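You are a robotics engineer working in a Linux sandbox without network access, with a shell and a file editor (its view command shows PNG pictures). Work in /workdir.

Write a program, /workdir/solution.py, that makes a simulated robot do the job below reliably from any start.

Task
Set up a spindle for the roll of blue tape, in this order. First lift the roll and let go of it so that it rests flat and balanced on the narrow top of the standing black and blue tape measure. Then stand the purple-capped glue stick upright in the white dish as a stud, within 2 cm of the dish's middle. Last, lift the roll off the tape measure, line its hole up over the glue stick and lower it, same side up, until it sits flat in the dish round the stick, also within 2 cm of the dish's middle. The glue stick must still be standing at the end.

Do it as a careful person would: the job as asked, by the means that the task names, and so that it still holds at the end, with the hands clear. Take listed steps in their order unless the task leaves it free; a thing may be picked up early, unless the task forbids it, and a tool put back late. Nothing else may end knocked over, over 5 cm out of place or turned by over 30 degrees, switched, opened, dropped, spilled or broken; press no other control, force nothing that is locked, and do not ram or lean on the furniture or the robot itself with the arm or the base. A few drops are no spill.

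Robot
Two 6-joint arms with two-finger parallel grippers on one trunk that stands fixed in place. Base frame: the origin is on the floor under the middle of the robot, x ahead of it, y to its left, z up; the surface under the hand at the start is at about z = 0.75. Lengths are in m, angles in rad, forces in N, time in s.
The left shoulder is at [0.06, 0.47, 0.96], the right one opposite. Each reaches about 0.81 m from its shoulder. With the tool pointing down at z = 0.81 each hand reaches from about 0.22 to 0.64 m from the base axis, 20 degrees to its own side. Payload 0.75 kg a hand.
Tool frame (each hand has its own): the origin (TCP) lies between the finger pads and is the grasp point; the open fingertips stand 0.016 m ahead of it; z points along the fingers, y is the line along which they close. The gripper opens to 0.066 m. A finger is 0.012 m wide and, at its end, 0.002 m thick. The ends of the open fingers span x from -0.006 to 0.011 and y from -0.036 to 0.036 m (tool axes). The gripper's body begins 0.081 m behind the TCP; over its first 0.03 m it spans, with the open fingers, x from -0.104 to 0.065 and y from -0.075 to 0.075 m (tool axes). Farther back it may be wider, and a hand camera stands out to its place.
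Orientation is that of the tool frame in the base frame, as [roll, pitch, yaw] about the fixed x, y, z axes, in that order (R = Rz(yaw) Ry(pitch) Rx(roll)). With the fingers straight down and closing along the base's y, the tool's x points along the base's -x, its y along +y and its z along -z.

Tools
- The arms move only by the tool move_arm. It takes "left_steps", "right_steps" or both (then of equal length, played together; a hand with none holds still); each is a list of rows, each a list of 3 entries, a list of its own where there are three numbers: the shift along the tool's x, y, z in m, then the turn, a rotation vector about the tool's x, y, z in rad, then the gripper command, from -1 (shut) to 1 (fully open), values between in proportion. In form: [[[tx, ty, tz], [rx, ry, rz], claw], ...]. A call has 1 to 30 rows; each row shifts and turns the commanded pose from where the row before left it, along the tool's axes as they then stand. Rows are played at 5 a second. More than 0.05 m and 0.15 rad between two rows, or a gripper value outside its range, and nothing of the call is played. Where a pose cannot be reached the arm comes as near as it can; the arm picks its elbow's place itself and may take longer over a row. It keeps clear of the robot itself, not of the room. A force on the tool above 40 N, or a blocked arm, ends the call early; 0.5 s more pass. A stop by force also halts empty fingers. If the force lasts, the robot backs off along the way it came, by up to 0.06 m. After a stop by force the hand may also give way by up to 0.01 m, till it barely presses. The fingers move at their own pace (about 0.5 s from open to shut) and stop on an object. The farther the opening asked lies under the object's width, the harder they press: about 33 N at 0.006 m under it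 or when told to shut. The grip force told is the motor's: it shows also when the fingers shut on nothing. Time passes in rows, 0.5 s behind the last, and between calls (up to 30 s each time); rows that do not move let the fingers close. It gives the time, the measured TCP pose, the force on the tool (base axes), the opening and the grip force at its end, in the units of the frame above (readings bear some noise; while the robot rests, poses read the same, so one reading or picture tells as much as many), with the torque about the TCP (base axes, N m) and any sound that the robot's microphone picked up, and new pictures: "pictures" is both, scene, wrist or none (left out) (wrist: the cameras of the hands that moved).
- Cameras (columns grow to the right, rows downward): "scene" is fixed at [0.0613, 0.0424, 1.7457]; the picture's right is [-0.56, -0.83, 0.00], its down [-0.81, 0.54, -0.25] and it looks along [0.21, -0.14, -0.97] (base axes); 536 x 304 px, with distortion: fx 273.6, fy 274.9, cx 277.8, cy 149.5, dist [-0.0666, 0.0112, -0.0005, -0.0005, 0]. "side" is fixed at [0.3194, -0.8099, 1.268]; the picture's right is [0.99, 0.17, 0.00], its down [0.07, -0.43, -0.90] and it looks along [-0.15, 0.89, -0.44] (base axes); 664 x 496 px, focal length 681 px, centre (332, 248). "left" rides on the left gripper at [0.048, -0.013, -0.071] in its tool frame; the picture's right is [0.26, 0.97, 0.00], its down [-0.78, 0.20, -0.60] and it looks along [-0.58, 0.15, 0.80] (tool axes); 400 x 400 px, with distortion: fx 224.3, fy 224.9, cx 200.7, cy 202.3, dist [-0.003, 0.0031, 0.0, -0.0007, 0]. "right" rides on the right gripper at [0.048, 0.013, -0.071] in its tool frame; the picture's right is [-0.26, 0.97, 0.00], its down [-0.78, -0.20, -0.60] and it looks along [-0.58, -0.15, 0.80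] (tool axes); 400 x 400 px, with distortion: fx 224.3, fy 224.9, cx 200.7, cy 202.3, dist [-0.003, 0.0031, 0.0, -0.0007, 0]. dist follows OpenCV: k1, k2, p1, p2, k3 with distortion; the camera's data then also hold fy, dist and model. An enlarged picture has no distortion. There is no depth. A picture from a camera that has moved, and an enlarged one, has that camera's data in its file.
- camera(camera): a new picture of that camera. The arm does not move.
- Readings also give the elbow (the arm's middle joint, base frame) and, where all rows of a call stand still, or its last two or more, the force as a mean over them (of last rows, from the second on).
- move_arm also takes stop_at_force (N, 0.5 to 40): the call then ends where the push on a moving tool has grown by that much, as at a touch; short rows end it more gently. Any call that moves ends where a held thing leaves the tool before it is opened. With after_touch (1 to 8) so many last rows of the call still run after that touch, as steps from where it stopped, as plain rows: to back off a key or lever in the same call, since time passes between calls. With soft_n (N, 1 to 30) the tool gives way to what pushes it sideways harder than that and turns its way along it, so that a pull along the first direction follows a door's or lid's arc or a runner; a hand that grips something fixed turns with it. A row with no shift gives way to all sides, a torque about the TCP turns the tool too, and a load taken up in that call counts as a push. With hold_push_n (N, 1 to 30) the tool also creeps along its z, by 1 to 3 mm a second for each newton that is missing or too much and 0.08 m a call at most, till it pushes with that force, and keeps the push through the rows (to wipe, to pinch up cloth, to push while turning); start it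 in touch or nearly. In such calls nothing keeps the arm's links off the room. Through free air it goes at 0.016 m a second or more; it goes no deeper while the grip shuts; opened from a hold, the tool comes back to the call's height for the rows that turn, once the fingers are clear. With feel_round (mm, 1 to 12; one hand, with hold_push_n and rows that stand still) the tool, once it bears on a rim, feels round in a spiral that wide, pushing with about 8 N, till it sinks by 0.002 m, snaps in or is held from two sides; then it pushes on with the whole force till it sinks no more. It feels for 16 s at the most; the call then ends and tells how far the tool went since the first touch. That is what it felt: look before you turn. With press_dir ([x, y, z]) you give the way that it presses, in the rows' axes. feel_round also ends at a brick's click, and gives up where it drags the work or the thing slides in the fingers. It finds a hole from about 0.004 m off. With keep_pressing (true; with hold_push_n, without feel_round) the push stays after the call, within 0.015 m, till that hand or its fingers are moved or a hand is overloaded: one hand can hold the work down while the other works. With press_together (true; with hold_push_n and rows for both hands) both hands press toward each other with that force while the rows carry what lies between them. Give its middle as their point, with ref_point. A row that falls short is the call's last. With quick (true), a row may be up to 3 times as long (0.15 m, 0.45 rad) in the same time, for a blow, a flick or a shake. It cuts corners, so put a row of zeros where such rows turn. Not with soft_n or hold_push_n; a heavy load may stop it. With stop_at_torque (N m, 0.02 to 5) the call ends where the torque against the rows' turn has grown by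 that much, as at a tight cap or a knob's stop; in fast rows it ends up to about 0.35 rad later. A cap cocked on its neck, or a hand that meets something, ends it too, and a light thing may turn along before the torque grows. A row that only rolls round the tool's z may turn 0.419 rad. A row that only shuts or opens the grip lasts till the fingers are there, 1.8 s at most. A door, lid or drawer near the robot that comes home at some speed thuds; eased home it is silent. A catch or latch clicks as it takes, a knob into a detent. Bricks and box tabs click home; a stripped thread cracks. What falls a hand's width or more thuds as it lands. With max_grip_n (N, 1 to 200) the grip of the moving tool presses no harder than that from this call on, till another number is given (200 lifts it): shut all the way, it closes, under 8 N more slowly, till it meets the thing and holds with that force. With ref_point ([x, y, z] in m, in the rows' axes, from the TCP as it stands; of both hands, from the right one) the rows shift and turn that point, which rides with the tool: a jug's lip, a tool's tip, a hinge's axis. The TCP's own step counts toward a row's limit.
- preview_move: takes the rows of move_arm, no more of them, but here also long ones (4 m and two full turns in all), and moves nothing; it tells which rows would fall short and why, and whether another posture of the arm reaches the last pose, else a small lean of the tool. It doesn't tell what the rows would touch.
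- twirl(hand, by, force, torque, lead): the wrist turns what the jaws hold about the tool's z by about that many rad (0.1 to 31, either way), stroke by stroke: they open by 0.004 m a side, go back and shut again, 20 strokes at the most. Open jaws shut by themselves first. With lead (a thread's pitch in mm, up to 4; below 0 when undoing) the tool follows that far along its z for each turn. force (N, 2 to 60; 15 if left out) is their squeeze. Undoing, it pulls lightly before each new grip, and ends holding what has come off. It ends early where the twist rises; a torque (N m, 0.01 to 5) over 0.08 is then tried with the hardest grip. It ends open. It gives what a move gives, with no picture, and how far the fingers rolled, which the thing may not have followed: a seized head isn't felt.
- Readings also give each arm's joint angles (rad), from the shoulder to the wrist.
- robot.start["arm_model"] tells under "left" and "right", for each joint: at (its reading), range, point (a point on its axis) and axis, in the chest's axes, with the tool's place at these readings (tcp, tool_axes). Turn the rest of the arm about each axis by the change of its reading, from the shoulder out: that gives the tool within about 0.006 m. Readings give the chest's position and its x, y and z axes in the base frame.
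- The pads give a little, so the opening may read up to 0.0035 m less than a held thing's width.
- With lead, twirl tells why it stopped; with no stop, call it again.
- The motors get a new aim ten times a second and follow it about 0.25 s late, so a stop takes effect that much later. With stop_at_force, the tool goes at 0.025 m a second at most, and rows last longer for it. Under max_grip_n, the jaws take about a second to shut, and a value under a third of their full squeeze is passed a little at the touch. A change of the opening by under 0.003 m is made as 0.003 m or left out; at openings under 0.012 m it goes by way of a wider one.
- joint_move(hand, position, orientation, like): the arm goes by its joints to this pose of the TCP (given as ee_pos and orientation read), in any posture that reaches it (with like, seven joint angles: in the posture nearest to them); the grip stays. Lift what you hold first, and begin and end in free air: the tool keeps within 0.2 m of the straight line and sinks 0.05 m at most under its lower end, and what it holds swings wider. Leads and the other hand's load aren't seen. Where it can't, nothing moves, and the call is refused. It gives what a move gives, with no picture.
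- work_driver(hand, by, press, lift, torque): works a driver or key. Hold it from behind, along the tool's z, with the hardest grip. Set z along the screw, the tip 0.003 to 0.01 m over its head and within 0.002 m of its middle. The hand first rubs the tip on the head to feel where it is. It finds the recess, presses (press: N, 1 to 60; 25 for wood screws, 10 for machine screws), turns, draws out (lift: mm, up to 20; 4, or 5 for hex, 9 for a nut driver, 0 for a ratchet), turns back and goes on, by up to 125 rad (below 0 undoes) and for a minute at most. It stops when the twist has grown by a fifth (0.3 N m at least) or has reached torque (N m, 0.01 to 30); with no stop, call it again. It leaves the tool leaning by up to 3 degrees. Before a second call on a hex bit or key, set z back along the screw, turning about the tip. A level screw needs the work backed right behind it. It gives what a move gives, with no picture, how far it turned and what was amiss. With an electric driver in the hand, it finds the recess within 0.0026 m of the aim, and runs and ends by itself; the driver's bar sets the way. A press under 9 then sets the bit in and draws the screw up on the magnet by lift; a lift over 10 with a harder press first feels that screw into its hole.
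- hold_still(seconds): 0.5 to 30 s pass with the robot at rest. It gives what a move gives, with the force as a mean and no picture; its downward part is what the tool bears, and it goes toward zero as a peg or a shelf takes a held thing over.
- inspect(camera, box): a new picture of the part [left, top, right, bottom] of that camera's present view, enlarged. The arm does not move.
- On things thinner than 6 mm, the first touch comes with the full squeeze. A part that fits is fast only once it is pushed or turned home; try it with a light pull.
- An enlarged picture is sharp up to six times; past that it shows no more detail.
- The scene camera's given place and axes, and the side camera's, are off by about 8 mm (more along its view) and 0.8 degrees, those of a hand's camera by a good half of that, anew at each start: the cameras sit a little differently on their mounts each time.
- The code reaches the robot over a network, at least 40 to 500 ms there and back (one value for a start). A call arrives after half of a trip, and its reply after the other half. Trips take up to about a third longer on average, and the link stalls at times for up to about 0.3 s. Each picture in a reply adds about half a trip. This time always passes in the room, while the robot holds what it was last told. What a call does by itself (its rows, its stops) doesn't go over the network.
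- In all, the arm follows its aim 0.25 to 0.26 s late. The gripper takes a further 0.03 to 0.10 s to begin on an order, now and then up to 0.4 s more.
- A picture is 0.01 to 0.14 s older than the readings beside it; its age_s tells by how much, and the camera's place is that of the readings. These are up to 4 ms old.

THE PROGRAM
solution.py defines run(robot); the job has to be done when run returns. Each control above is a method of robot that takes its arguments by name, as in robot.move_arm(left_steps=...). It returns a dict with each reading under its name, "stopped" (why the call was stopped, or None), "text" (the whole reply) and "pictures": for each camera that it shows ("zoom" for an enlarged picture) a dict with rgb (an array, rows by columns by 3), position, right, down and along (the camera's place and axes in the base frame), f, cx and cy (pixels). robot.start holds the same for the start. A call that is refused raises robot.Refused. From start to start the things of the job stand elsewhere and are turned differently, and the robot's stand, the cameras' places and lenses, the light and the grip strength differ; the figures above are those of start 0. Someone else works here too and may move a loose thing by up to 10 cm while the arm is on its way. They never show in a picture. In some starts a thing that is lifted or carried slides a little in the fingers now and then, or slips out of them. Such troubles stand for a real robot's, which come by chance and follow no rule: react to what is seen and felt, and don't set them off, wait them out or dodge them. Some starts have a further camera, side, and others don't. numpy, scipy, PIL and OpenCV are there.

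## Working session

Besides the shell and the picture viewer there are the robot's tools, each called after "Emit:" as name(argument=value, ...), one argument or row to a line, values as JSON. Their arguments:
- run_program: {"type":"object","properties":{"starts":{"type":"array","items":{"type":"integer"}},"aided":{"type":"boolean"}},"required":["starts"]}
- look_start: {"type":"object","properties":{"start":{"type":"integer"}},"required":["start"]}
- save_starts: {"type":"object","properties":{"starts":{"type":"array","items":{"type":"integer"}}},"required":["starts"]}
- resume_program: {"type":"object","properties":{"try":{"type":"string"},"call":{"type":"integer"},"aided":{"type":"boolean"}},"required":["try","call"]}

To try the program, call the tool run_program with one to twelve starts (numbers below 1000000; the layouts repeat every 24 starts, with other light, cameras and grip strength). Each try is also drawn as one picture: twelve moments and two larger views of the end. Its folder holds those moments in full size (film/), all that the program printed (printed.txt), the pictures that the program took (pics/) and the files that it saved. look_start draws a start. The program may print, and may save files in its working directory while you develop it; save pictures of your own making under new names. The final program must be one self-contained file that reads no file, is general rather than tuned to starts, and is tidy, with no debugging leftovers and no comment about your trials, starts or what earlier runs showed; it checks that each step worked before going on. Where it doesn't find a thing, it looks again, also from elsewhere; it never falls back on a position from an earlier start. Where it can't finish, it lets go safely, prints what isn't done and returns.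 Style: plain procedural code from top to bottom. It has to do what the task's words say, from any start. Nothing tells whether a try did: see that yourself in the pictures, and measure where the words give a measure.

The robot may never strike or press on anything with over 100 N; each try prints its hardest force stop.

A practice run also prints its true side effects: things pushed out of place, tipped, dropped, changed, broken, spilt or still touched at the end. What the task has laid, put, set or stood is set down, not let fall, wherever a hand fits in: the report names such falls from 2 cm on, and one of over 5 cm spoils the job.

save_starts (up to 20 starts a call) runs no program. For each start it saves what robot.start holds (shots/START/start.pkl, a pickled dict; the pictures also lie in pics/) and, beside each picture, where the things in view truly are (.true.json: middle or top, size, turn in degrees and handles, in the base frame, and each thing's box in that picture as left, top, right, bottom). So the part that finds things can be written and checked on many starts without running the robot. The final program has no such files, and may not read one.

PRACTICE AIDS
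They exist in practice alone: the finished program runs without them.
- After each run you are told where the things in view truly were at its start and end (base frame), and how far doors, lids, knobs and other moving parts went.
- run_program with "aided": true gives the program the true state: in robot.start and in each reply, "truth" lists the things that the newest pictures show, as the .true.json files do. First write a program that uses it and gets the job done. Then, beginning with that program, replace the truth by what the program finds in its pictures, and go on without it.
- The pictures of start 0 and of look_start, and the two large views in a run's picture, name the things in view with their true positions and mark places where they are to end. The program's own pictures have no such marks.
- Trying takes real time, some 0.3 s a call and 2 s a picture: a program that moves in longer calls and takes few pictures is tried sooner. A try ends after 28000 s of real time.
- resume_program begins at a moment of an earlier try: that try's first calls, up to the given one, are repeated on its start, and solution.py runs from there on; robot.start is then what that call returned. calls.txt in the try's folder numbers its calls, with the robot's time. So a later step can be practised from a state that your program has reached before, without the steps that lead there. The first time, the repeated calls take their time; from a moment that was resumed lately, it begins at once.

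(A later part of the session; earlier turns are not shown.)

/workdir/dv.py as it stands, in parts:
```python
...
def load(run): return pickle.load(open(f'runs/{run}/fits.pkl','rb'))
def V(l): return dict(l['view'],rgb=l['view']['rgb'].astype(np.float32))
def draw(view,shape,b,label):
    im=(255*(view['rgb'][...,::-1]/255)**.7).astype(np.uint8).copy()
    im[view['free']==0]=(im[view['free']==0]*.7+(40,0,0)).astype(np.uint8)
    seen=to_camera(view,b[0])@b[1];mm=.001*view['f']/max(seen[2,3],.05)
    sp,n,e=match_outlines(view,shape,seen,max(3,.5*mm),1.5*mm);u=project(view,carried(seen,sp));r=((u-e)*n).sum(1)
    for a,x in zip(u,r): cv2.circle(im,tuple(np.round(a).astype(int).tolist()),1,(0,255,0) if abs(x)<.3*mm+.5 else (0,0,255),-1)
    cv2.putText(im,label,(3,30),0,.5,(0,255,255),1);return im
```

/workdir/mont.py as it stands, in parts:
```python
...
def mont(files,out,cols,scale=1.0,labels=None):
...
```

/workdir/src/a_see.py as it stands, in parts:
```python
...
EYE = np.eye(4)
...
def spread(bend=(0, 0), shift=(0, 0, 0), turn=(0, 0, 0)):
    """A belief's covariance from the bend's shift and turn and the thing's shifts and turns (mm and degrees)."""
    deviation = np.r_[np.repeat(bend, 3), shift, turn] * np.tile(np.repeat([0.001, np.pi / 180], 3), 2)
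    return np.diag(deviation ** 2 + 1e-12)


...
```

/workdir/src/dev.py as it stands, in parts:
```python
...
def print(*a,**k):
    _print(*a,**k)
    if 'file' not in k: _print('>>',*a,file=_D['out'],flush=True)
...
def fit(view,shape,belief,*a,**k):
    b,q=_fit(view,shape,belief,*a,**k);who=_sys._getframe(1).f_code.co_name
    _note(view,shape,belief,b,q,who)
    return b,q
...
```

```bash
cd /workdir && ls runs/023_start59 | head -50; grep -n "fit" runs/023_start59/dev.txt | head -20; cat mont.py
```

```text
calls.txt
d000.jpg
d001.jpg
d002.jpg
d003.jpg
d004.jpg
d005.jpg
d006.jpg
d007.jpg
d008.jpg
d009.jpg
d010.jpg
d011.jpg
d012.jpg
d013.jpg
d014.jpg
d015.jpg
d016.jpg
d017.jpg
d018.jpg
d019.jpg
d020.jpg
d021.jpg
d022.jpg
d023.jpg
d024.jpg
d025.jpg
d026.jpg
d027.jpg
d028.jpg
d029.jpg
d030.jpg
d031.jpg
d032.jpg
d033.jpg
d034.jpg
d035.jpg
d036.jpg
d037.jpg
d038.jpg
d039.jpg
d040.jpg
d041.jpg
d042.jpg
d043.jpg
d044.jpg
d045.jpg
d046.jpg
d047.jpg
d048.jpg
3:  fit0 c4 calibrate other q=0.71 pose [ 12.4  -1.8 -13.2] tilt 0.0 rel [ 12.4  -1.8 -13.2] d [ 12.4  -1.8 -13.2] bend [-0.  0.  0.] [ 0. -0. -0.] 
5:  fit1 c7 calibrate other q=0.76 pose [ 12.5  -1.6 -10.4] tilt 0.0 rel [ 12.5  -1.6 -10.4] d [ 12.5  -1.6 -10.4] bend [-0.  0.  0.] [-0.  0.  0.] 
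7:  fit2 c10 calibrate other q=0.37 pose [ 0.4  9.8 -0.1] tilt 0.0 rel [ 0.4  9.8 -0.1] d [ 0.4  9.8 -0.1] bend [-0. -0.  0.] [-0. -0.  0.] 
9:  fit3 c13 calibrate other q=0.67 pose [ 12.4  -1.5 -10.3] tilt 0.0 rel [ 12.4  -1.5 -10.3] d [ 12.4  -1.5 -10.3] bend [-0.  0.  0.] [-0.  0.  0.] 
11:  fit4 c16 calibrate other q=0.71 pose [ 12.4  -1.8 -13.2] tilt 0.0 rel [ 12.4  -1.8 -13.2] d [ 12.4  -1.8 -13.2] bend [-0.  0.  0.] [ 0. -0. -0.] 
13:  fit5 c19 calibrate other q=0.73 pose [ 12.4  -1.6 -10.4] tilt 0.0 rel [ 12.4  -1.6 -10.4] d [ 12.4  -1.6 -10.4] bend [-0.  0.  0.] [-0.  0.  0.] 
15:  fit6 c22 calibrate other q=0.59 pose [ 12.   -1.4 -12.5] tilt 0.0 rel [ 12.   -1.4 -12.5] d [ 12.   -1.4 -12.5] bend [-0.  0.  0.] [ 0. -0. -0.] 
17:  fit7 c25 calibrate other q=0.62 pose [ 12.4  -1.5 -10.3] tilt 0.0 rel [ 12.4  -1.5 -10.3] d [ 12.4  -1.5 -10.3] bend [-0.  0.  0.] [-0.  0.  0.] 
20:  fit8 c29 calibrate other q=0.71 pose [ 12.4  -1.8 -13.2] tilt 0.0 rel [ 12.4  -1.8 -13.2] d [ 12.4  -1.8 -13.2] bend [-0.  0.  0.] [ 0. -0. -0.] 
22:  fit9 c32 calibrate other q=0.71 pose [ 12.5  -1.6 -10.5] tilt 0.0 rel [ 12.5  -1.6 -10.5] d [ 12.5  -1.6 -10.5] bend [-0.  0.  0.] [-0.  0.  0.] 
24:  fit10 c35 calibrate other q=0.71 pose [ 12.3  -1.8 -13.1] tilt 0.0 rel [ 12.3  -1.8 -13.1] d [ 12.3  -1.8 -13.1] bend [-0.  0.  0.] [ 0. -0. -0.] 
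26:  fit11 c38 calibrate other q=0.69 pose [ 12.5  -1.5 -10.4] tilt 0.0 rel [ 12.5  -1.5 -10.4] d [ 12.5  -1.5 -10.4] bend [-0.  0.  0.] [-0.  0.  0.] 
28:  fit12 c41 calibrate other q=0.70 pose [ 12.4  -1.8 -13.2] tilt 0.0 rel [ 12.4  -1.8 -13.2] d [ 12.4  -1.8 -13.2] bend [-0.  0.  0.] [ 0. -0. -0.] 
30:  fit13 c44 calibrate other q=0.72 pose [ 12.5  -1.6 -10.5] tilt 0.0 rel [ 12.5  -1.6 -10.5] d [ 12.5  -1.6 -10.5] bend [-0.  0.  0.] [0. 0. 0.] 
32:  fit14 c47 calibrate other q=0.61 pose [ 12.   -1.4 -12.4] tilt 0.0 rel [ 12.   -1.4 -12.4] d [ 12.   -1.4 -12.4] bend [-0.  0.  0.] [ 0. -0. -0.] 
34:  fit15 c50 calibrate other q=0.64 pose [ 12.4  -1.5 -10.3] tilt 0.0 rel [ 12.4  -1.5 -10.3] d [ 12.4  -1.5 -10.3] bend [-0.  0.  0.] [-0.  0.  0.] 
37:  fit16 c54 calibrate other q=0.70 pose [ 12.4  -1.8 -13.1] tilt 0.0 rel [ 12.4  -1.8 -13.1] d [ 12.4  -1.8 -13.1] bend [-0.  0.  0.] [ 0. -0. -0.] 
39:  fit17 c57 calibrate other q=0.77 pose [ 12.5  -1.6 -10.4] tilt 0.0 rel [ 12.5  -1.6 -10.4] d [ 12.5  -1.6 -10.4] bend [-0.  0.  0.] [-0.  0.  0.] 
41:  fit18 c60 calibrate other q=0.36 pose [ 0.4  9.8 -0.2] tilt 0.0 rel [ 0.4  9.8 -0.2] d [ 0.4  9.8 -0.2] bend [-0. -0.  0.] [-0. -0.  0.] 
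43:  fit19 c63 calibrate other q=0.69 pose [ 12.5  -1.5 -10.4] tilt 0.0 rel [ 12.5  -1.5 -10.4] d [ 12.5  -1.5 -10.4] bend [-0.  0.  0.] [-0.  0.  0.] 
import sys,cv2,numpy as np
def mont(files,out,cols,scale=1.0,labels=None):
    ims=[cv2.imread(f) if isinstance(f,str) else f for f in files]
    ims=[cv2.resize(i,None,fx=scale,fy=scale,interpolation=cv2.INTER_AREA if scale<1 else cv2.INTER_CUBIC) for i in ims]
    h=max(i.shape[0] for i in ims);w=max(i.shape[1] for i in ims)
    rows=(len(ims)+cols-1)//cols
    M=np.zeros((rows*h,cols*w,3),np.uint8)
    for k,i in enumerate(ims):
        r,c=divmod(k,cols)
        M[r*h:r*h+i.shape[0],c*w:c*w+i.shape[1]]=i
        if labels: cv2.putText(M,str(labels[k]),(c*w+3,r*h+14),0,0.5,(0,255,0),1)
    cv2.imwrite(out,M)
if __name__=='__main__':
    mont(sys.argv[4:],sys.argv[1],int(sys.argv[2]),float(sys.argv[3]),[f.split('/')[-1][:-4] for f in sys.argv[4:]])
```

```bash
cd /workdir && python3 mont.py v/a.png 4 0.9 runs/023_start59/d00{0,1,2,3}.jpg runs/023_start56/d00{0,1}.jpg runs/023_start60/d00{0,1}.jpg; grep -h "calibrate" runs/02[0-3]*/dev.txt | grep fit | grep -v "c[0-9][0-9][0-9]" | awk '{print $1,$5,$6,$7,$8,$9,$10}' | head -120 | column -c 200
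```

```text
bash: column: command not found
```

View /workdir/v/a.png

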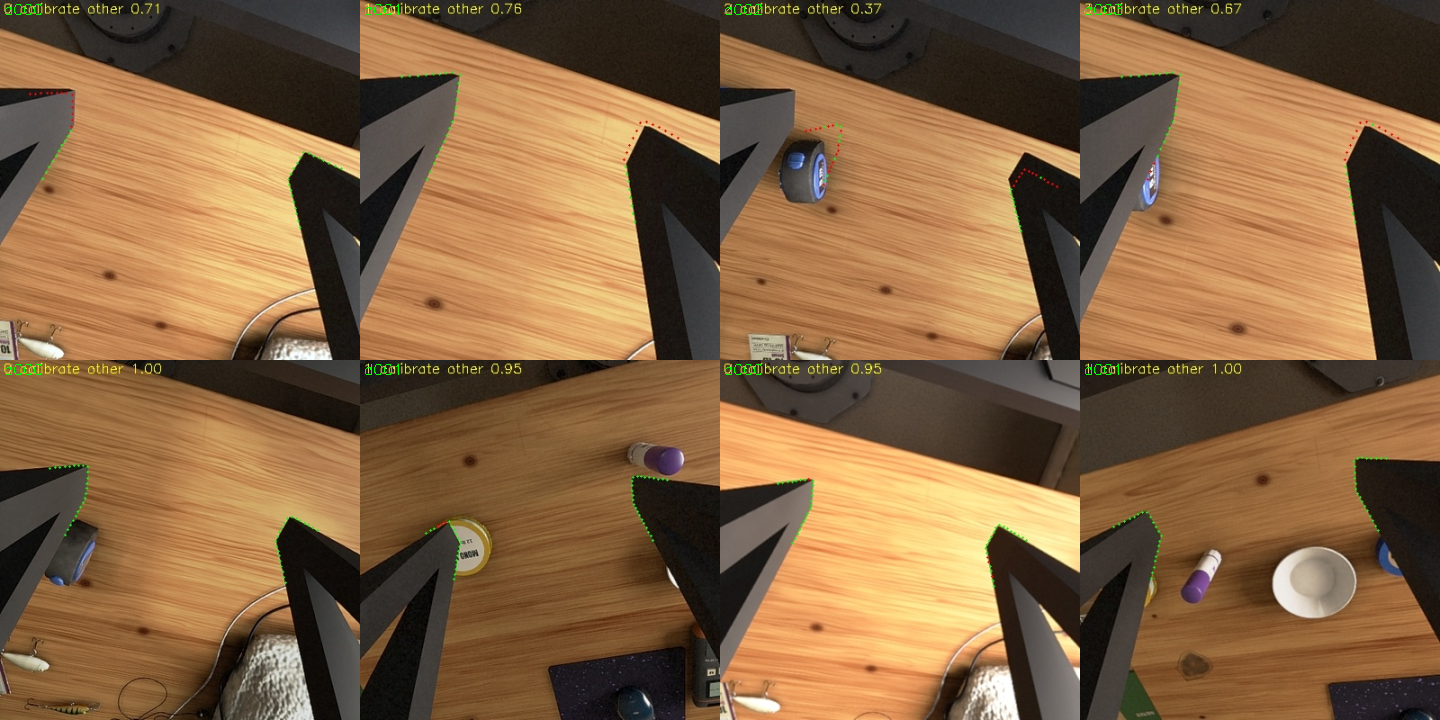

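```bash
cd /workdir && for d in runs/02[0-3]*; do echo -n "$d: "; grep "fit.*calibrate" $d/dev.txt | head -5 | sed -E 's/.*q=([0-9.]+) pose (\[[^]]*\]).*/\1 \2/' | tr '\n' ' '; echo; done
```

```text
runs/020_start14: 
runs/021_start14: 
runs/021_start9: 
runs/022_start14: 1.00 [4.3 0.2 0.1] 0.82 [-0.4 -2.  -0.1] 0.81 [-0.7 -2.1  0.3] 1.00 [-0.4 -2.  -0. ] 
runs/022_start16: 0.95 [ 3.7 -1.8 -3.3] 1.00 [-0.1  2.1 -2.8] 
runs/022_start17: 1.00 [ 2.8 -2.5  2.7] 1.00 [ 5.1 -1.4 -0.5] 
runs/022_start18: 0.84 [ 6.1 -3.9  1.4] 1.00 [ 6.3 -3.8  2. ] 1.00 [ 4.2 -0.5 -2. ] 
runs/022_start19: 1.00 [ 7.4 -3.  -2.7] 0.98 [6.5 2.7 1.6] 
runs/022_start20: 0.89 [0.7 4.5 8.6] 1.00 [ 8.   0.3 -9.2] 
runs/022_start21: 0.96 [ 2.8  0.5 -9.5] 0.98 [ 4.1 -4.7 -2.5] 
runs/022_start23: 0.76 [-2.3 -4.7  7.5] 0.97 [-2.1 -4.8  7.4] 1.00 [0.7 2.  1.3] 
runs/023_start21: 0.94 [ 2.8  0.5 -9.6] 0.95 [ 4.1 -4.7 -2.5] 
runs/023_start48: 0.85 [ 4.6 -3.6 -0.1] 0.63 [ 4.1 -3.4  1. ] 0.98 [ 4.8 -3.7  0.2] 0.86 [ 11.1   5.5 -10. ] 
runs/023_start49: 0.73 [ 4.  -8.3 -1.7] 0.80 [ 3.8 -8.1 -1.8] 0.74 [ 3.9 -8.3 -1.7] 0.78 [ 3.5 -8.  -2.4] 0.73 [ 4.  -8.3 -1.7] 
runs/023_start50: 1.00 [10.3 -3.2 -0.3] 0.62 [-1.9  0.6  3.1] 0.98 [-2.2  0.6  3.6] 
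runs/023_start51: 1.00 [-2.1  2.   0.9] 0.83 [-1.9 -2.6  5.4] 0.97 [-1.9 -2.7  5.5] 
runs/023_start52: 0.98 [ 0.4 -6.8 -1.3] 0.78 [ 1.4  1.3 -3.9] 0.81 [ 1.5  1.3 -3.5] 0.81 [ 1.6  1.4 -2.6] 1.00 [ 1.4  1.4 -3.1] 
runs/023_start53: 1.00 [2.6 2.7 7.3] 1.00 [ 2.3 -2.8 -4.2] 
runs/023_start54: 1.00 [-0.9  2.5  6.1] 1.00 [-1.   0.4  4.6] 
runs/023_start55: 1.00 [ 3.6 -2.2  1.4] 0.76 [ 6.  -5.9  2.1] 0.90 [ 5.9 -6.   2.8] 
runs/023_start56: 1.00 [ 5.6  0.1 -3.7] 0.95 [-1.2  1.2  3.6] 
runs/023_start59: 0.71 [ 12.4  -1.8 -13.2] 0.76 [ 12.5  -1.6 -10.4] 0.37 [ 0.4  9.8 -0.1] 0.67 [ 12.4  -1.5 -10.3] 0.71 [ 12.4  -1.8 -13.2] 
runs/023_start60: 0.95 [-0.7  0.9  1.4] 1.00 [ 8.2  0.1 -5.3] grep: runs/020_start14/dev.txt: No such file or directory
grep: runs/021_start14/dev.txt: No such file or directory
grep: runs/021_start9/dev.txt: No such file or directory
```

```bash
cd /workdir && cat dv.py; cat > calref.py <<'E'
exec(open('dv.py').read())
import glob,sys
for run in sorted(glob.glob('runs/02[23]*')):
    try: L=load(run)
    except Exception as e: continue
    out=[]
    for l in [l for l in L if l['who']=='calibrate'][:4]:
        v=V(l); s=''
        for t in (0.5,1.0):
            b,q=fit(v,l['shape'],(EYE,EYE,spread(shift=(10,10,10),turn=(t,t,t))))
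            s+=f" | {q:.2f} {np.round(b[1][:3,3]*1e3,1)} {np.round(np.degrees(Rotation.from_matrix(b[1][:3,:3]).as_rotvec()),1)}"
        print(run[5:],l['k'],f"{l['share']:.2f}",np.round(l['post'][1][:3,3]*1e3,1),s)
E
python3 calref.py 2>&1 | cut -c1-170
```

```text
# offline helpers
import sys,pickle,time,glob
exec(open('src/a_see.py').read())
np.set_printoptions(precision=1,suppress=True,linewidth=200)
from mont import mont
def load(run): return pickle.load(open(f'runs/{run}/fits.pkl','rb'))
def V(l): return dict(l['view'],rgb=l['view']['rgb'].astype(np.float32))
def draw(view,shape,b,label):
    im=(255*(view['rgb'][...,::-1]/255)**.7).astype(np.uint8).copy()
    im[view['free']==0]=(im[view['free']==0]*.7+(40,0,0)).astype(np.uint8)
    seen=to_camera(view,b[0])@b[1];mm=.001*view['f']/max(seen[2,3],.05)
    sp,n,e=match_outlines(view,shape,seen,max(3,.5*mm),1.5*mm);u=project(view,carried(seen,sp));r=((u-e)*n).sum(1)
    for a,x in zip(u,r): cv2.circle(im,tuple(np.round(a).astype(int).tolist()),1,(0,255,0) if abs(x)<.3*mm+.5 else (0,0,255),-1)
    cv2.putText(im,label,(3,30),0,.5,(0,255,255),1);return im
```

```bash
cd /workdir && sed -i 's/load(run)$/load(run[5:])/' calref.py && python3 calref.py 2>&1 | cut -c1-150
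```

```text
022_start14 0 1.00 [4.3 0.2 0.1]  | 1.00 [ 4.3  0.2 -0.2] [-0.1  0.   0.2] | 1.00 [ 4.3  0.3 -0.2] [-0.2  0.   0.4]
022_start14 1 0.82 [-0.4 -2.  -0.1]  | 0.80 [-0.5 -2.  -0. ] [ 0.   0.  -0.1] | 0.78 [-0.5 -2.   0. ] [ 0.1  0.  -0.1]
022_start14 2 0.81 [-0.7 -2.1  0.3]  | 0.79 [-0.7 -2.1  0.3] [ 0.  0. -0.] | 0.79 [-0.7 -2.1  0.4] [ 0.  0. -0.]
022_start14 3 1.00 [-0.4 -2.  -0. ]  | 1.00 [-0.4 -2.  -0. ] [ 0.   0.  -0.1] | 1.00 [-0.5 -2.  -0. ] [ 0.1  0.  -0.1]
022_start16 0 0.95 [ 3.7 -1.8 -3.3]  | 0.95 [ 3.7 -1.8 -3.3] [-0.  0.  0.] | 0.96 [ 3.8 -1.8 -3.3] [0. 0. 0.]
022_start16 1 1.00 [-0.1  2.1 -2.8]  | 1.00 [-0.1  2.1 -2.9] [ 0.1  0.  -0.1] | 1.00 [-0.1  2.1 -2.9] [ 0.1  0.  -0.2]
022_start17 0 1.00 [ 2.8 -2.5  2.7]  | 1.00 [ 2.8 -2.6  2.7] [ 0.1  0.  -0.1] | 1.00 [ 2.8 -2.6  2.7] [ 0.1  0.  -0.2]
022_start17 1 1.00 [ 5.1 -1.4 -0.5]  | 1.00 [ 5.1 -1.4 -0.5] [ 0.1  0.  -0.1] | 1.00 [ 5.1 -1.4 -0.6] [ 0.1  0.  -0.2]
022_start18 0 0.84 [ 6.1 -3.9  1.4]  | 0.86 [ 6.2 -3.9  1.5] [-0.1  0.   0.1] | 1.00 [ 6.3 -3.8  1.6] [-0.2  0.1  0.4]
022_start18 1 1.00 [ 6.3 -3.8  2. ]  | 1.00 [ 6.3 -3.8  1.9] [-0.  -0.   0.1] | 1.00 [ 6.3 -3.8  1.8] [-0.1 -0.   0.2]
022_start18 2 1.00 [ 4.2 -0.5 -2. ]  | 1.00 [ 4.2 -0.5 -2. ] [ 0.  0. -0.] | 1.00 [ 4.2 -0.5 -2. ] [-0.  0. -0.]
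022_start19 0 1.00 [ 7.4 -3.  -2.7]  | 1.00 [ 7.4 -3.  -2.9] [-0.1  0.   0.1] | 1.00 [ 7.5 -3.  -2.8] [-0.2  0.   0.3]
022_start19 1 0.98 [6.5 2.7 1.6]  | 0.98 [6.4 2.7 1.6] [-0.1  0.   0.1] | 0.98 [6.4 2.7 1.6] [-0.1  0.   0.2]
022_start20 0 0.89 [0.7 4.5 8.6]  | 0.89 [0.7 4.5 8.6] [-0.  -0.   0.1] | 0.88 [0.8 4.5 8.7] [-0.1 -0.   0.2]
022_start20 1 1.00 [ 8.   0.3 -9.2]  | 1.00 [ 8.   0.4 -9.2] [-0.  0.  0.] | 1.00 [ 8.   0.4 -9.2] [-0.   0.   0.1]
022_start21 0 0.96 [ 2.8  0.5 -9.5]  | 0.96 [ 2.8  0.5 -9.6] [-0.   0.   0.1] | 0.96 [ 2.8  0.5 -9.6] [-0.1  0.   0.1]
022_start21 1 0.98 [ 4.1 -4.7 -2.5]  | 0.95 [ 4.1 -4.7 -2.5] [ 0.  0. -0.] | 0.95 [ 4.1 -4.7 -2.5] [ 0.  0. -0.]
022_start23 0 0.76 [-2.3 -4.7  7.5]  | 0.78 [-2.2 -4.7  7.5] [-0.  -0.   0.1] | 0.80 [-2.2 -4.7  7.6] [-0.1  0.   0.2]
022_start23 1 0.97 [-2.1 -4.8  7.4]  | 0.97 [-2.  -4.8  7.4] [-0.  -0.   0.1] | 1.00 [-2.  -4.8  7.5] [-0.1 -0.   0.2]
022_start23 2 1.00 [0.7 2.  1.3]  | 1.00 [0.7 2.  1.2] [ 0.   0.  -0.1] | 1.00 [0.7 1.9 1.2] [ 0.1  0.  -0.2]
023_start21 0 0.94 [ 2.8  0.5 -9.6]  | 0.98 [ 2.8  0.5 -9.6] [-0.   0.   0.1] | 0.96 [ 2.8  0.5 -9.6] [-0.1  0.   0.1]
023_start21 1 0.95 [ 4.1 -4.7 -2.5]  | 0.95 [ 4.1 -4.7 -2.5] [ 0.  0. -0.] | 0.95 [ 4.1 -4.7 -2.5] [ 0.  0. -0.]
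023_start48 0 0.85 [ 4.6 -3.6 -0.1]  | 0.89 [ 4.7 -3.6  0.1] [-0.1 -0.   0.1] | 0.95 [ 4.7 -3.6  0.1] [-0.2  0.   0.3]
023_start48 1 0.63 [ 4.1 -3.4  1. ]  | 0.60 [ 3.1 -2.6  3.3] [-0.  0. -0.] | 0.65 [ 4.4 -3.6  0.4] [-0.  0.  0.]
023_start48 2 0.98 [ 4.8 -3.7  0.2]  | 0.98 [ 4.8 -3.6  0.2] [-0.1  0.   0.2] | 0.98 [ 4.8 -3.6  0.1] [-0.2  0.   0.4]
023_start48 3 0.86 [ 11.1   5.5 -10. ]  | 0.86 [ 11.1   5.5 -10. ] [ 0.   0.  -0.1] | 0.83 [ 11.1   5.5 -10. ] [ 0.   0.  -0.1]
023_start49 0 0.73 [ 4.  -8.3 -1.7]  | 0.76 [ 3.9 -8.2 -1.9] [-0.   0.   0.1] | 1.00 [ 3.8 -8.1 -2.6] [-0.2  0.   0.4]
023_start49 1 0.80 [ 3.8 -8.1 -1.8]  | 0.84 [ 3.8 -8.1 -1.8] [-0. -0.  0.] | 1.00 [ 3.9 -8.1 -2.3] [-0.1 -0.   0.3]
023_start49 2 0.74 [ 3.9 -8.3 -1.7]  | 0.78 [ 3.9 -8.2 -2. ] [-0.   0.   0.1] | 1.00 [ 3.8 -8.1 -2.6] [-0.2  0.   0.4]
023_start49 3 0.78 [ 3.5 -8.  -2.4]  | 0.93 [ 3.8 -8.1 -2.1] [-0.  -0.   0.1] | 0.93 [ 3.9 -8.1 -2.2] [-0.1 -0.   0.3]
023_start50 0 1.00 [10.3 -3.2 -0.3]  | 1.00 [10.3 -3.2 -0.3] [-0.  0.  0.] | 1.00 [10.3 -3.1 -0.3] [0.  0.  0.1]
023_start50 1 0.62 [-1.9  0.6  3.1]  | 0.62 [-2.   0.6  3.1] [-0.   0.   0.1] | 0.57 [-2.   0.6  3.1] [-0.1 -0.   0.1]
023_start50 2 0.98 [-2.2  0.6  3.6]  | 0.98 [-2.2  0.6  3.6] [-0.  0.  0.] | 0.98 [-2.2  0.6  3.6] [-0.  0.  0.]
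023_start51 0 1.00 [-2.1  2.   0.9]  | 1.00 [-2.1  2.   0.9] [ 0. -0. -0.] | 1.00 [-2.1  2.   0.9] [ 0. -0. -0.]
023_start51 1 0.83 [-1.9 -2.6  5.4]  | 0.87 [-1.9 -2.6  5.4] [-0.  0.  0.] | 0.87 [-1.9 -2.6  5.4] [-0.   0.   0.1]
023_start51 2 0.97 [-1.9 -2.7  5.5]  | 0.97 [-1.9 -2.7  5.5] [-0.  0.  0.] | 0.97 [-1.9 -2.7  5.5] [-0.  0.  0.]
023_start52 0 0.98 [ 0.4 -6.8 -1.3]  | 0.98 [ 0.3 -6.8 -1.3] [-0.  -0.   0.1] | 1.00 [ 0.3 -6.7 -1.4] [-0.1 -0.   0.2]
023_start52 1 0.78 [ 1.4  1.3 -3.9]  | 0.79 [ 1.4  1.4 -3.8] [-0. -0.  0.] | 0.84 [ 1.5  1.4 -3.5] [-0.2 -0.   0.3]
023_start52 2 0.81 [ 1.5  1.3 -3.5]  | 0.81 [ 1.4  1.4 -3.3] [-0.   0.   0.1] | 0.85 [ 1.4  1.4 -3.2] [-0.1 -0.   0.2]
023_start52 3 0.81 [ 1.6  1.4 -2.6]  | 0.83 [ 1.6  1.4 -2.6] [ 0. -0. -0.] | 0.83 [ 1.6  1.3 -2.6] [-0.  -0.  -0.1]
023_start53 0 1.00 [2.6 2.7 7.3]  | 1.00 [2.6 2.7 7.4] [ 0.1  0.  -0.1] | 1.00 [2.6 2.7 7.5] [ 0.2  0.  -0.3]
023_start53 1 1.00 [ 2.3 -2.8 -4.2]  | 1.00 [ 2.3 -2.8 -4.2] [-0.  0.  0.] | 1.00 [ 2.3 -2.8 -4.2] [-0.   0.   0.1]
023_start54 0 1.00 [-0.9  2.5  6.1]  | 1.00 [-0.9  2.5  6.1] [ 0. -0. -0.] | 1.00 [-0.9  2.5  6.1] [ 0.1 -0.  -0.1]
023_start54 1 1.00 [-1.   0.4  4.6]  | 1.00 [-1.   0.4  4.6] [ 0.   0.  -0.1] | 1.00 [-1.   0.4  4.6] [ 0.1  0.  -0.1]
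023_start55 0 1.00 [ 3.6 -2.2  1.4]  | 1.00 [ 3.6 -2.2  1.4] [0. 0. 0.] | 1.00 [ 3.6 -2.2  1.4] [0. 0. 0.]
023_start55 1 0.76 [ 6.  -5.9  2.1]  | 0.76 [ 6.  -5.9  2.2] [0. 0. 0.] | 0.76 [ 6.  -5.9  2.2] [0. 0. 0.]
023_start55 2 0.90 [ 5.9 -6.   2.8]  | 0.90 [ 5.9 -6.   2.8] [-0.  0.  0.] | 0.90 [ 5.9 -6.   2.8] [0. 0. 0.]
023_start56 0 1.00 [ 5.6  0.1 -3.7]  | 1.00 [ 5.6  0.2 -3.7] [-0.1  0.   0.1] | 1.00 [ 5.6  0.2 -3.7] [-0.1  0.   0.3]
023_start56 1 0.95 [-1.2  1.2  3.6]  | 0.98 [-1.2  1.1  3.3] [ 0.1  0.  -0.1] | 1.00 [-1.2  1.1  3.2] [ 0.2 -0.  -0.4]
023_start59 0 0.71 [ 12.4  -1.8 -13.2]  | 0.70 [ 12.8  -1.8 -11. ] [-0.  0.  0.] | 0.91 [ 12.6  -1.6 -12.5] [-0.3  0.   0.5]
023_start59 1 0.76 [ 12.5  -1.6 -10.4]  | 0.72 [ 12.4  -1.6 -10.3] [ 0. -0. -0.] | 0.76 [ 12.5  -1.6 -10.5] [-0.  -0.  -0.1]
023_start59 2 0.37 [ 0.4  9.8 -0.1]  | 0.37 [ 0.4 10.   0.6] [ 0.  0. -0.] | 0.41 [ 0.4  9.7 -0.5] [ 0.   0.  -0.1]
023_start59 3 0.67 [ 12.4  -1.5 -10.3]  | 0.67 [ 12.4  -1.5 -10.3] [ 0.  0. -0.] | 0.70 [ 12.4  -1.5 -10.3] [ 0.   0.  -0.1]
023_start60 0 0.95 [-0.7  0.9  1.4]  | 0.93 [-0.7  0.9  1.3] [-0.1 -0.   0.1] | 0.95 [-0.7  0.9  1.3] [-0.2 -0.   0.3]
023_start60 1 1.00 [ 8.2  0.1 -5.3]  | 1.00 [ 8.2  0.1 -5.3] [-0.  -0.   0.1] | 0.98 [ 8.2  0.1 -5.3] [-0.1  0.   0.2]
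```

```bash
cd /workdir && sed -i 's/for t in (0.5,1.0)/for t in (2,4)/' calref.py && python3 calref.py 2>&1 | cut -c1-150 | awk '$3<0.93' ; python3 - <<'E'
exec(open('dv.py').read())
L=load('023_start59')
ims=[]
for l in L[:2]+L[5:7]:
    v=V(l);b,q=fit(v,l['shape'],(EYE,EYE,spread(shift=(10,10,10),turn=(3,3,3))))
    b,q2=fit(v,l['shape'],(EYE,b[1],spread(shift=(3,3,3),turn=(3,3,3))))
    print(q,q2,b[1][:3,3]*1e3,np.degrees(Rotation.from_matrix(b[1][:3,:3]).as_rotvec()))
    ims.append(draw(v,l['shape'],b,''))
mont(ims,'v/a.png',4)
E
```

```text
022_start14 1 0.82 [-0.4 -2.  -0.1]  | 0.76 [-0.5 -2.1  0. ] [ 0.1  0.  -0.2] | 0.76 [-0.5 -2.   0.1] [ 0.2  0.1 -0.2]
022_start14 2 0.81 [-0.7 -2.1  0.3]  | 0.79 [-0.7 -2.2  0.4] [ 0.1 -0.  -0.1] | 0.82 [-0.7 -2.1  0.5] [ 0.2 -0.  -0.1]
022_start18 0 0.84 [ 6.1 -3.9  1.4]  | 1.00 [ 6.3 -3.7  1.6] [-0.1  0.2  0.6] | 1.00 [ 6.3 -3.6  1.6] [0.1 0.4 0.8]
022_start20 0 0.89 [0.7 4.5 8.6]  | 0.89 [0.8 4.6 8.6] [-0.  -0.   0.3] | 0.89 [0.9 4.6 8.5] [ 0.2 -0.1  0.5]
022_start23 0 0.76 [-2.3 -4.7  7.5]  | 0.80 [-2.1 -4.6  7.6] [-0.1  0.   0.4] | 0.75 [-2.2 -4.6  7.6] [ 0.1 -0.1  0.4]
023_start48 0 0.85 [ 4.6 -3.6 -0.1]  | 0.95 [ 4.8 -3.5  0.1] [-0.2  0.1  0.5] | 0.95 [ 4.8 -3.5  0.2] [-0.2  0.3  0.6]
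023_start48 1 0.63 [ 4.1 -3.4  1. ]  | 0.71 [ 2.7 -2.3  4. ] [ 0.   0.1 -0.1] | 0.65 [ 4.2 -3.4  1.5] [-0.4  0.   0.6]
023_start48 3 0.86 [ 11.1   5.5 -10. ]  | 0.86 [ 11.1   5.5 -10. ] [-0.   0.1 -0.2] | 0.61 [11.5  3.4 -4.7] [ 1.3  0.4 -3.9]
023_start49 0 0.73 [ 4.  -8.3 -1.7]  | 1.00 [ 3.9 -8.  -2.6] [-0.1  0.1  0.7] | 1.00 [ 3.9 -7.9 -2.7] [0.2 0.1 0.9]
023_start49 1 0.80 [ 3.8 -8.1 -1.8]  | 1.00 [ 3.8 -8.  -2.5] [-0.2  0.   0.7] | 1.00 [ 3.9 -7.9 -2.5] [0.  0.  0.9]
023_start49 2 0.74 [ 3.9 -8.3 -1.7]  | 1.00 [ 3.9 -8.  -2.6] [-0.1  0.1  0.7] | 1.00 [ 3.9 -7.8 -2.6] [0.3 0.2 1. ]
023_start49 3 0.78 [ 3.5 -8.  -2.4]  | 0.76 [ 3.7 -8.  -2.5] [-0.1  0.   0.4] | 0.69 [ 2.9 -7.7 -2.2] [ 0.8  0.2 -0.7]
023_start50 1 0.62 [-1.9  0.6  3.1]  | 0.57 [-2.   0.7  3. ] [-0.2  0.   0.2] | 0.57 [-2.   0.6  3. ] [-0.3  0.   0.2]
023_start51 1 0.83 [-1.9 -2.6  5.4]  | 0.84 [-1.9 -2.6  5.4] [-0.   0.1  0.1] | 0.83 [-1.9 -2.6  5.4] [-0.   0.3  0.1]
023_start52 1 0.78 [ 1.4  1.3 -3.9]  | 0.84 [ 1.4  1.4 -3.2] [-0.3 -0.1  0.4] | 0.84 [ 1.4  1.4 -3.1] [-0.4 -0.2  0.4]
023_start52 2 0.81 [ 1.5  1.3 -3.5]  | 0.86 [ 1.4  1.4 -3.2] [-0.2 -0.1  0.3] | 0.85 [ 1.4  1.4 -3.2] [-0.3 -0.2  0.4]
023_start52 3 0.81 [ 1.6  1.4 -2.6]  | 0.81 [ 1.6  1.3 -2.7] [-0.1 -0.  -0.2] | 0.81 [ 1.7  1.1 -2.7] [-0.5 -0.1 -0.5]
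023_start55 1 0.76 [ 6.  -5.9  2.1]  | 0.70 [ 7.6 -2.8 -3.4] [-0.3  0.1  1. ] | 0.72 [ 7.6 -2.7 -3.3] [0.1 0.3 1.3]
023_start55 2 0.90 [ 5.9 -6.   2.8]  | 0.90 [ 5.9 -6.   2.8] [0.  0.1 0. ] | 0.90 [ 5.8 -5.9  2.8] [0.1 0.2 0.1]
023_start59 0 0.71 [ 12.4  -1.8 -13.2]  | 1.00 [ 12.7  -1.5 -12.5] [-0.4  0.1  0.9] | 1.00 [ 12.7  -1.5 -12.5] [-0.4  0.3  0.9]
023_start59 1 0.76 [ 12.5  -1.6 -10.4]  | 0.48 [ 11.8  -1.9 -18. ] [-0.4  0.1  0.2] | 1.00 [ 12.5  -1.5 -11.7] [-0.7 -0.   0.7]
023_start59 2 0.37 [ 0.4  9.8 -0.1]  | 1.00 [ 12.7  -1.5 -12.4] [-0.4  0.2  0.9] | 1.00 [ 12.6  -1.5 -12.5] [-0.4  0.3  1. ]
023_start59 3 0.67 [ 12.4  -1.5 -10.3]  | 0.33 [  9.6  -0.6 -16.5] [-0.1  0.1 -0.2] | 0.91 [ 12.6  -1.5 -11.8] [-0.5 -0.1  0.8]
1.0 1.0 [ 12.7  -1.5 -12.6] [-0.3  0.2  1. ]
1.0 1.0 [ 12.7  -1.5 -12.2] [-0.5 -0.2  0.9]
1.0 1.0 [ 12.7  -1.5 -12.2] [-0.5 -0.2  0.9]
0.9130434782608695 0.9111111111111111 [ 12.7  -1.5 -12.6] [-0.4  0.3  1. ]
```

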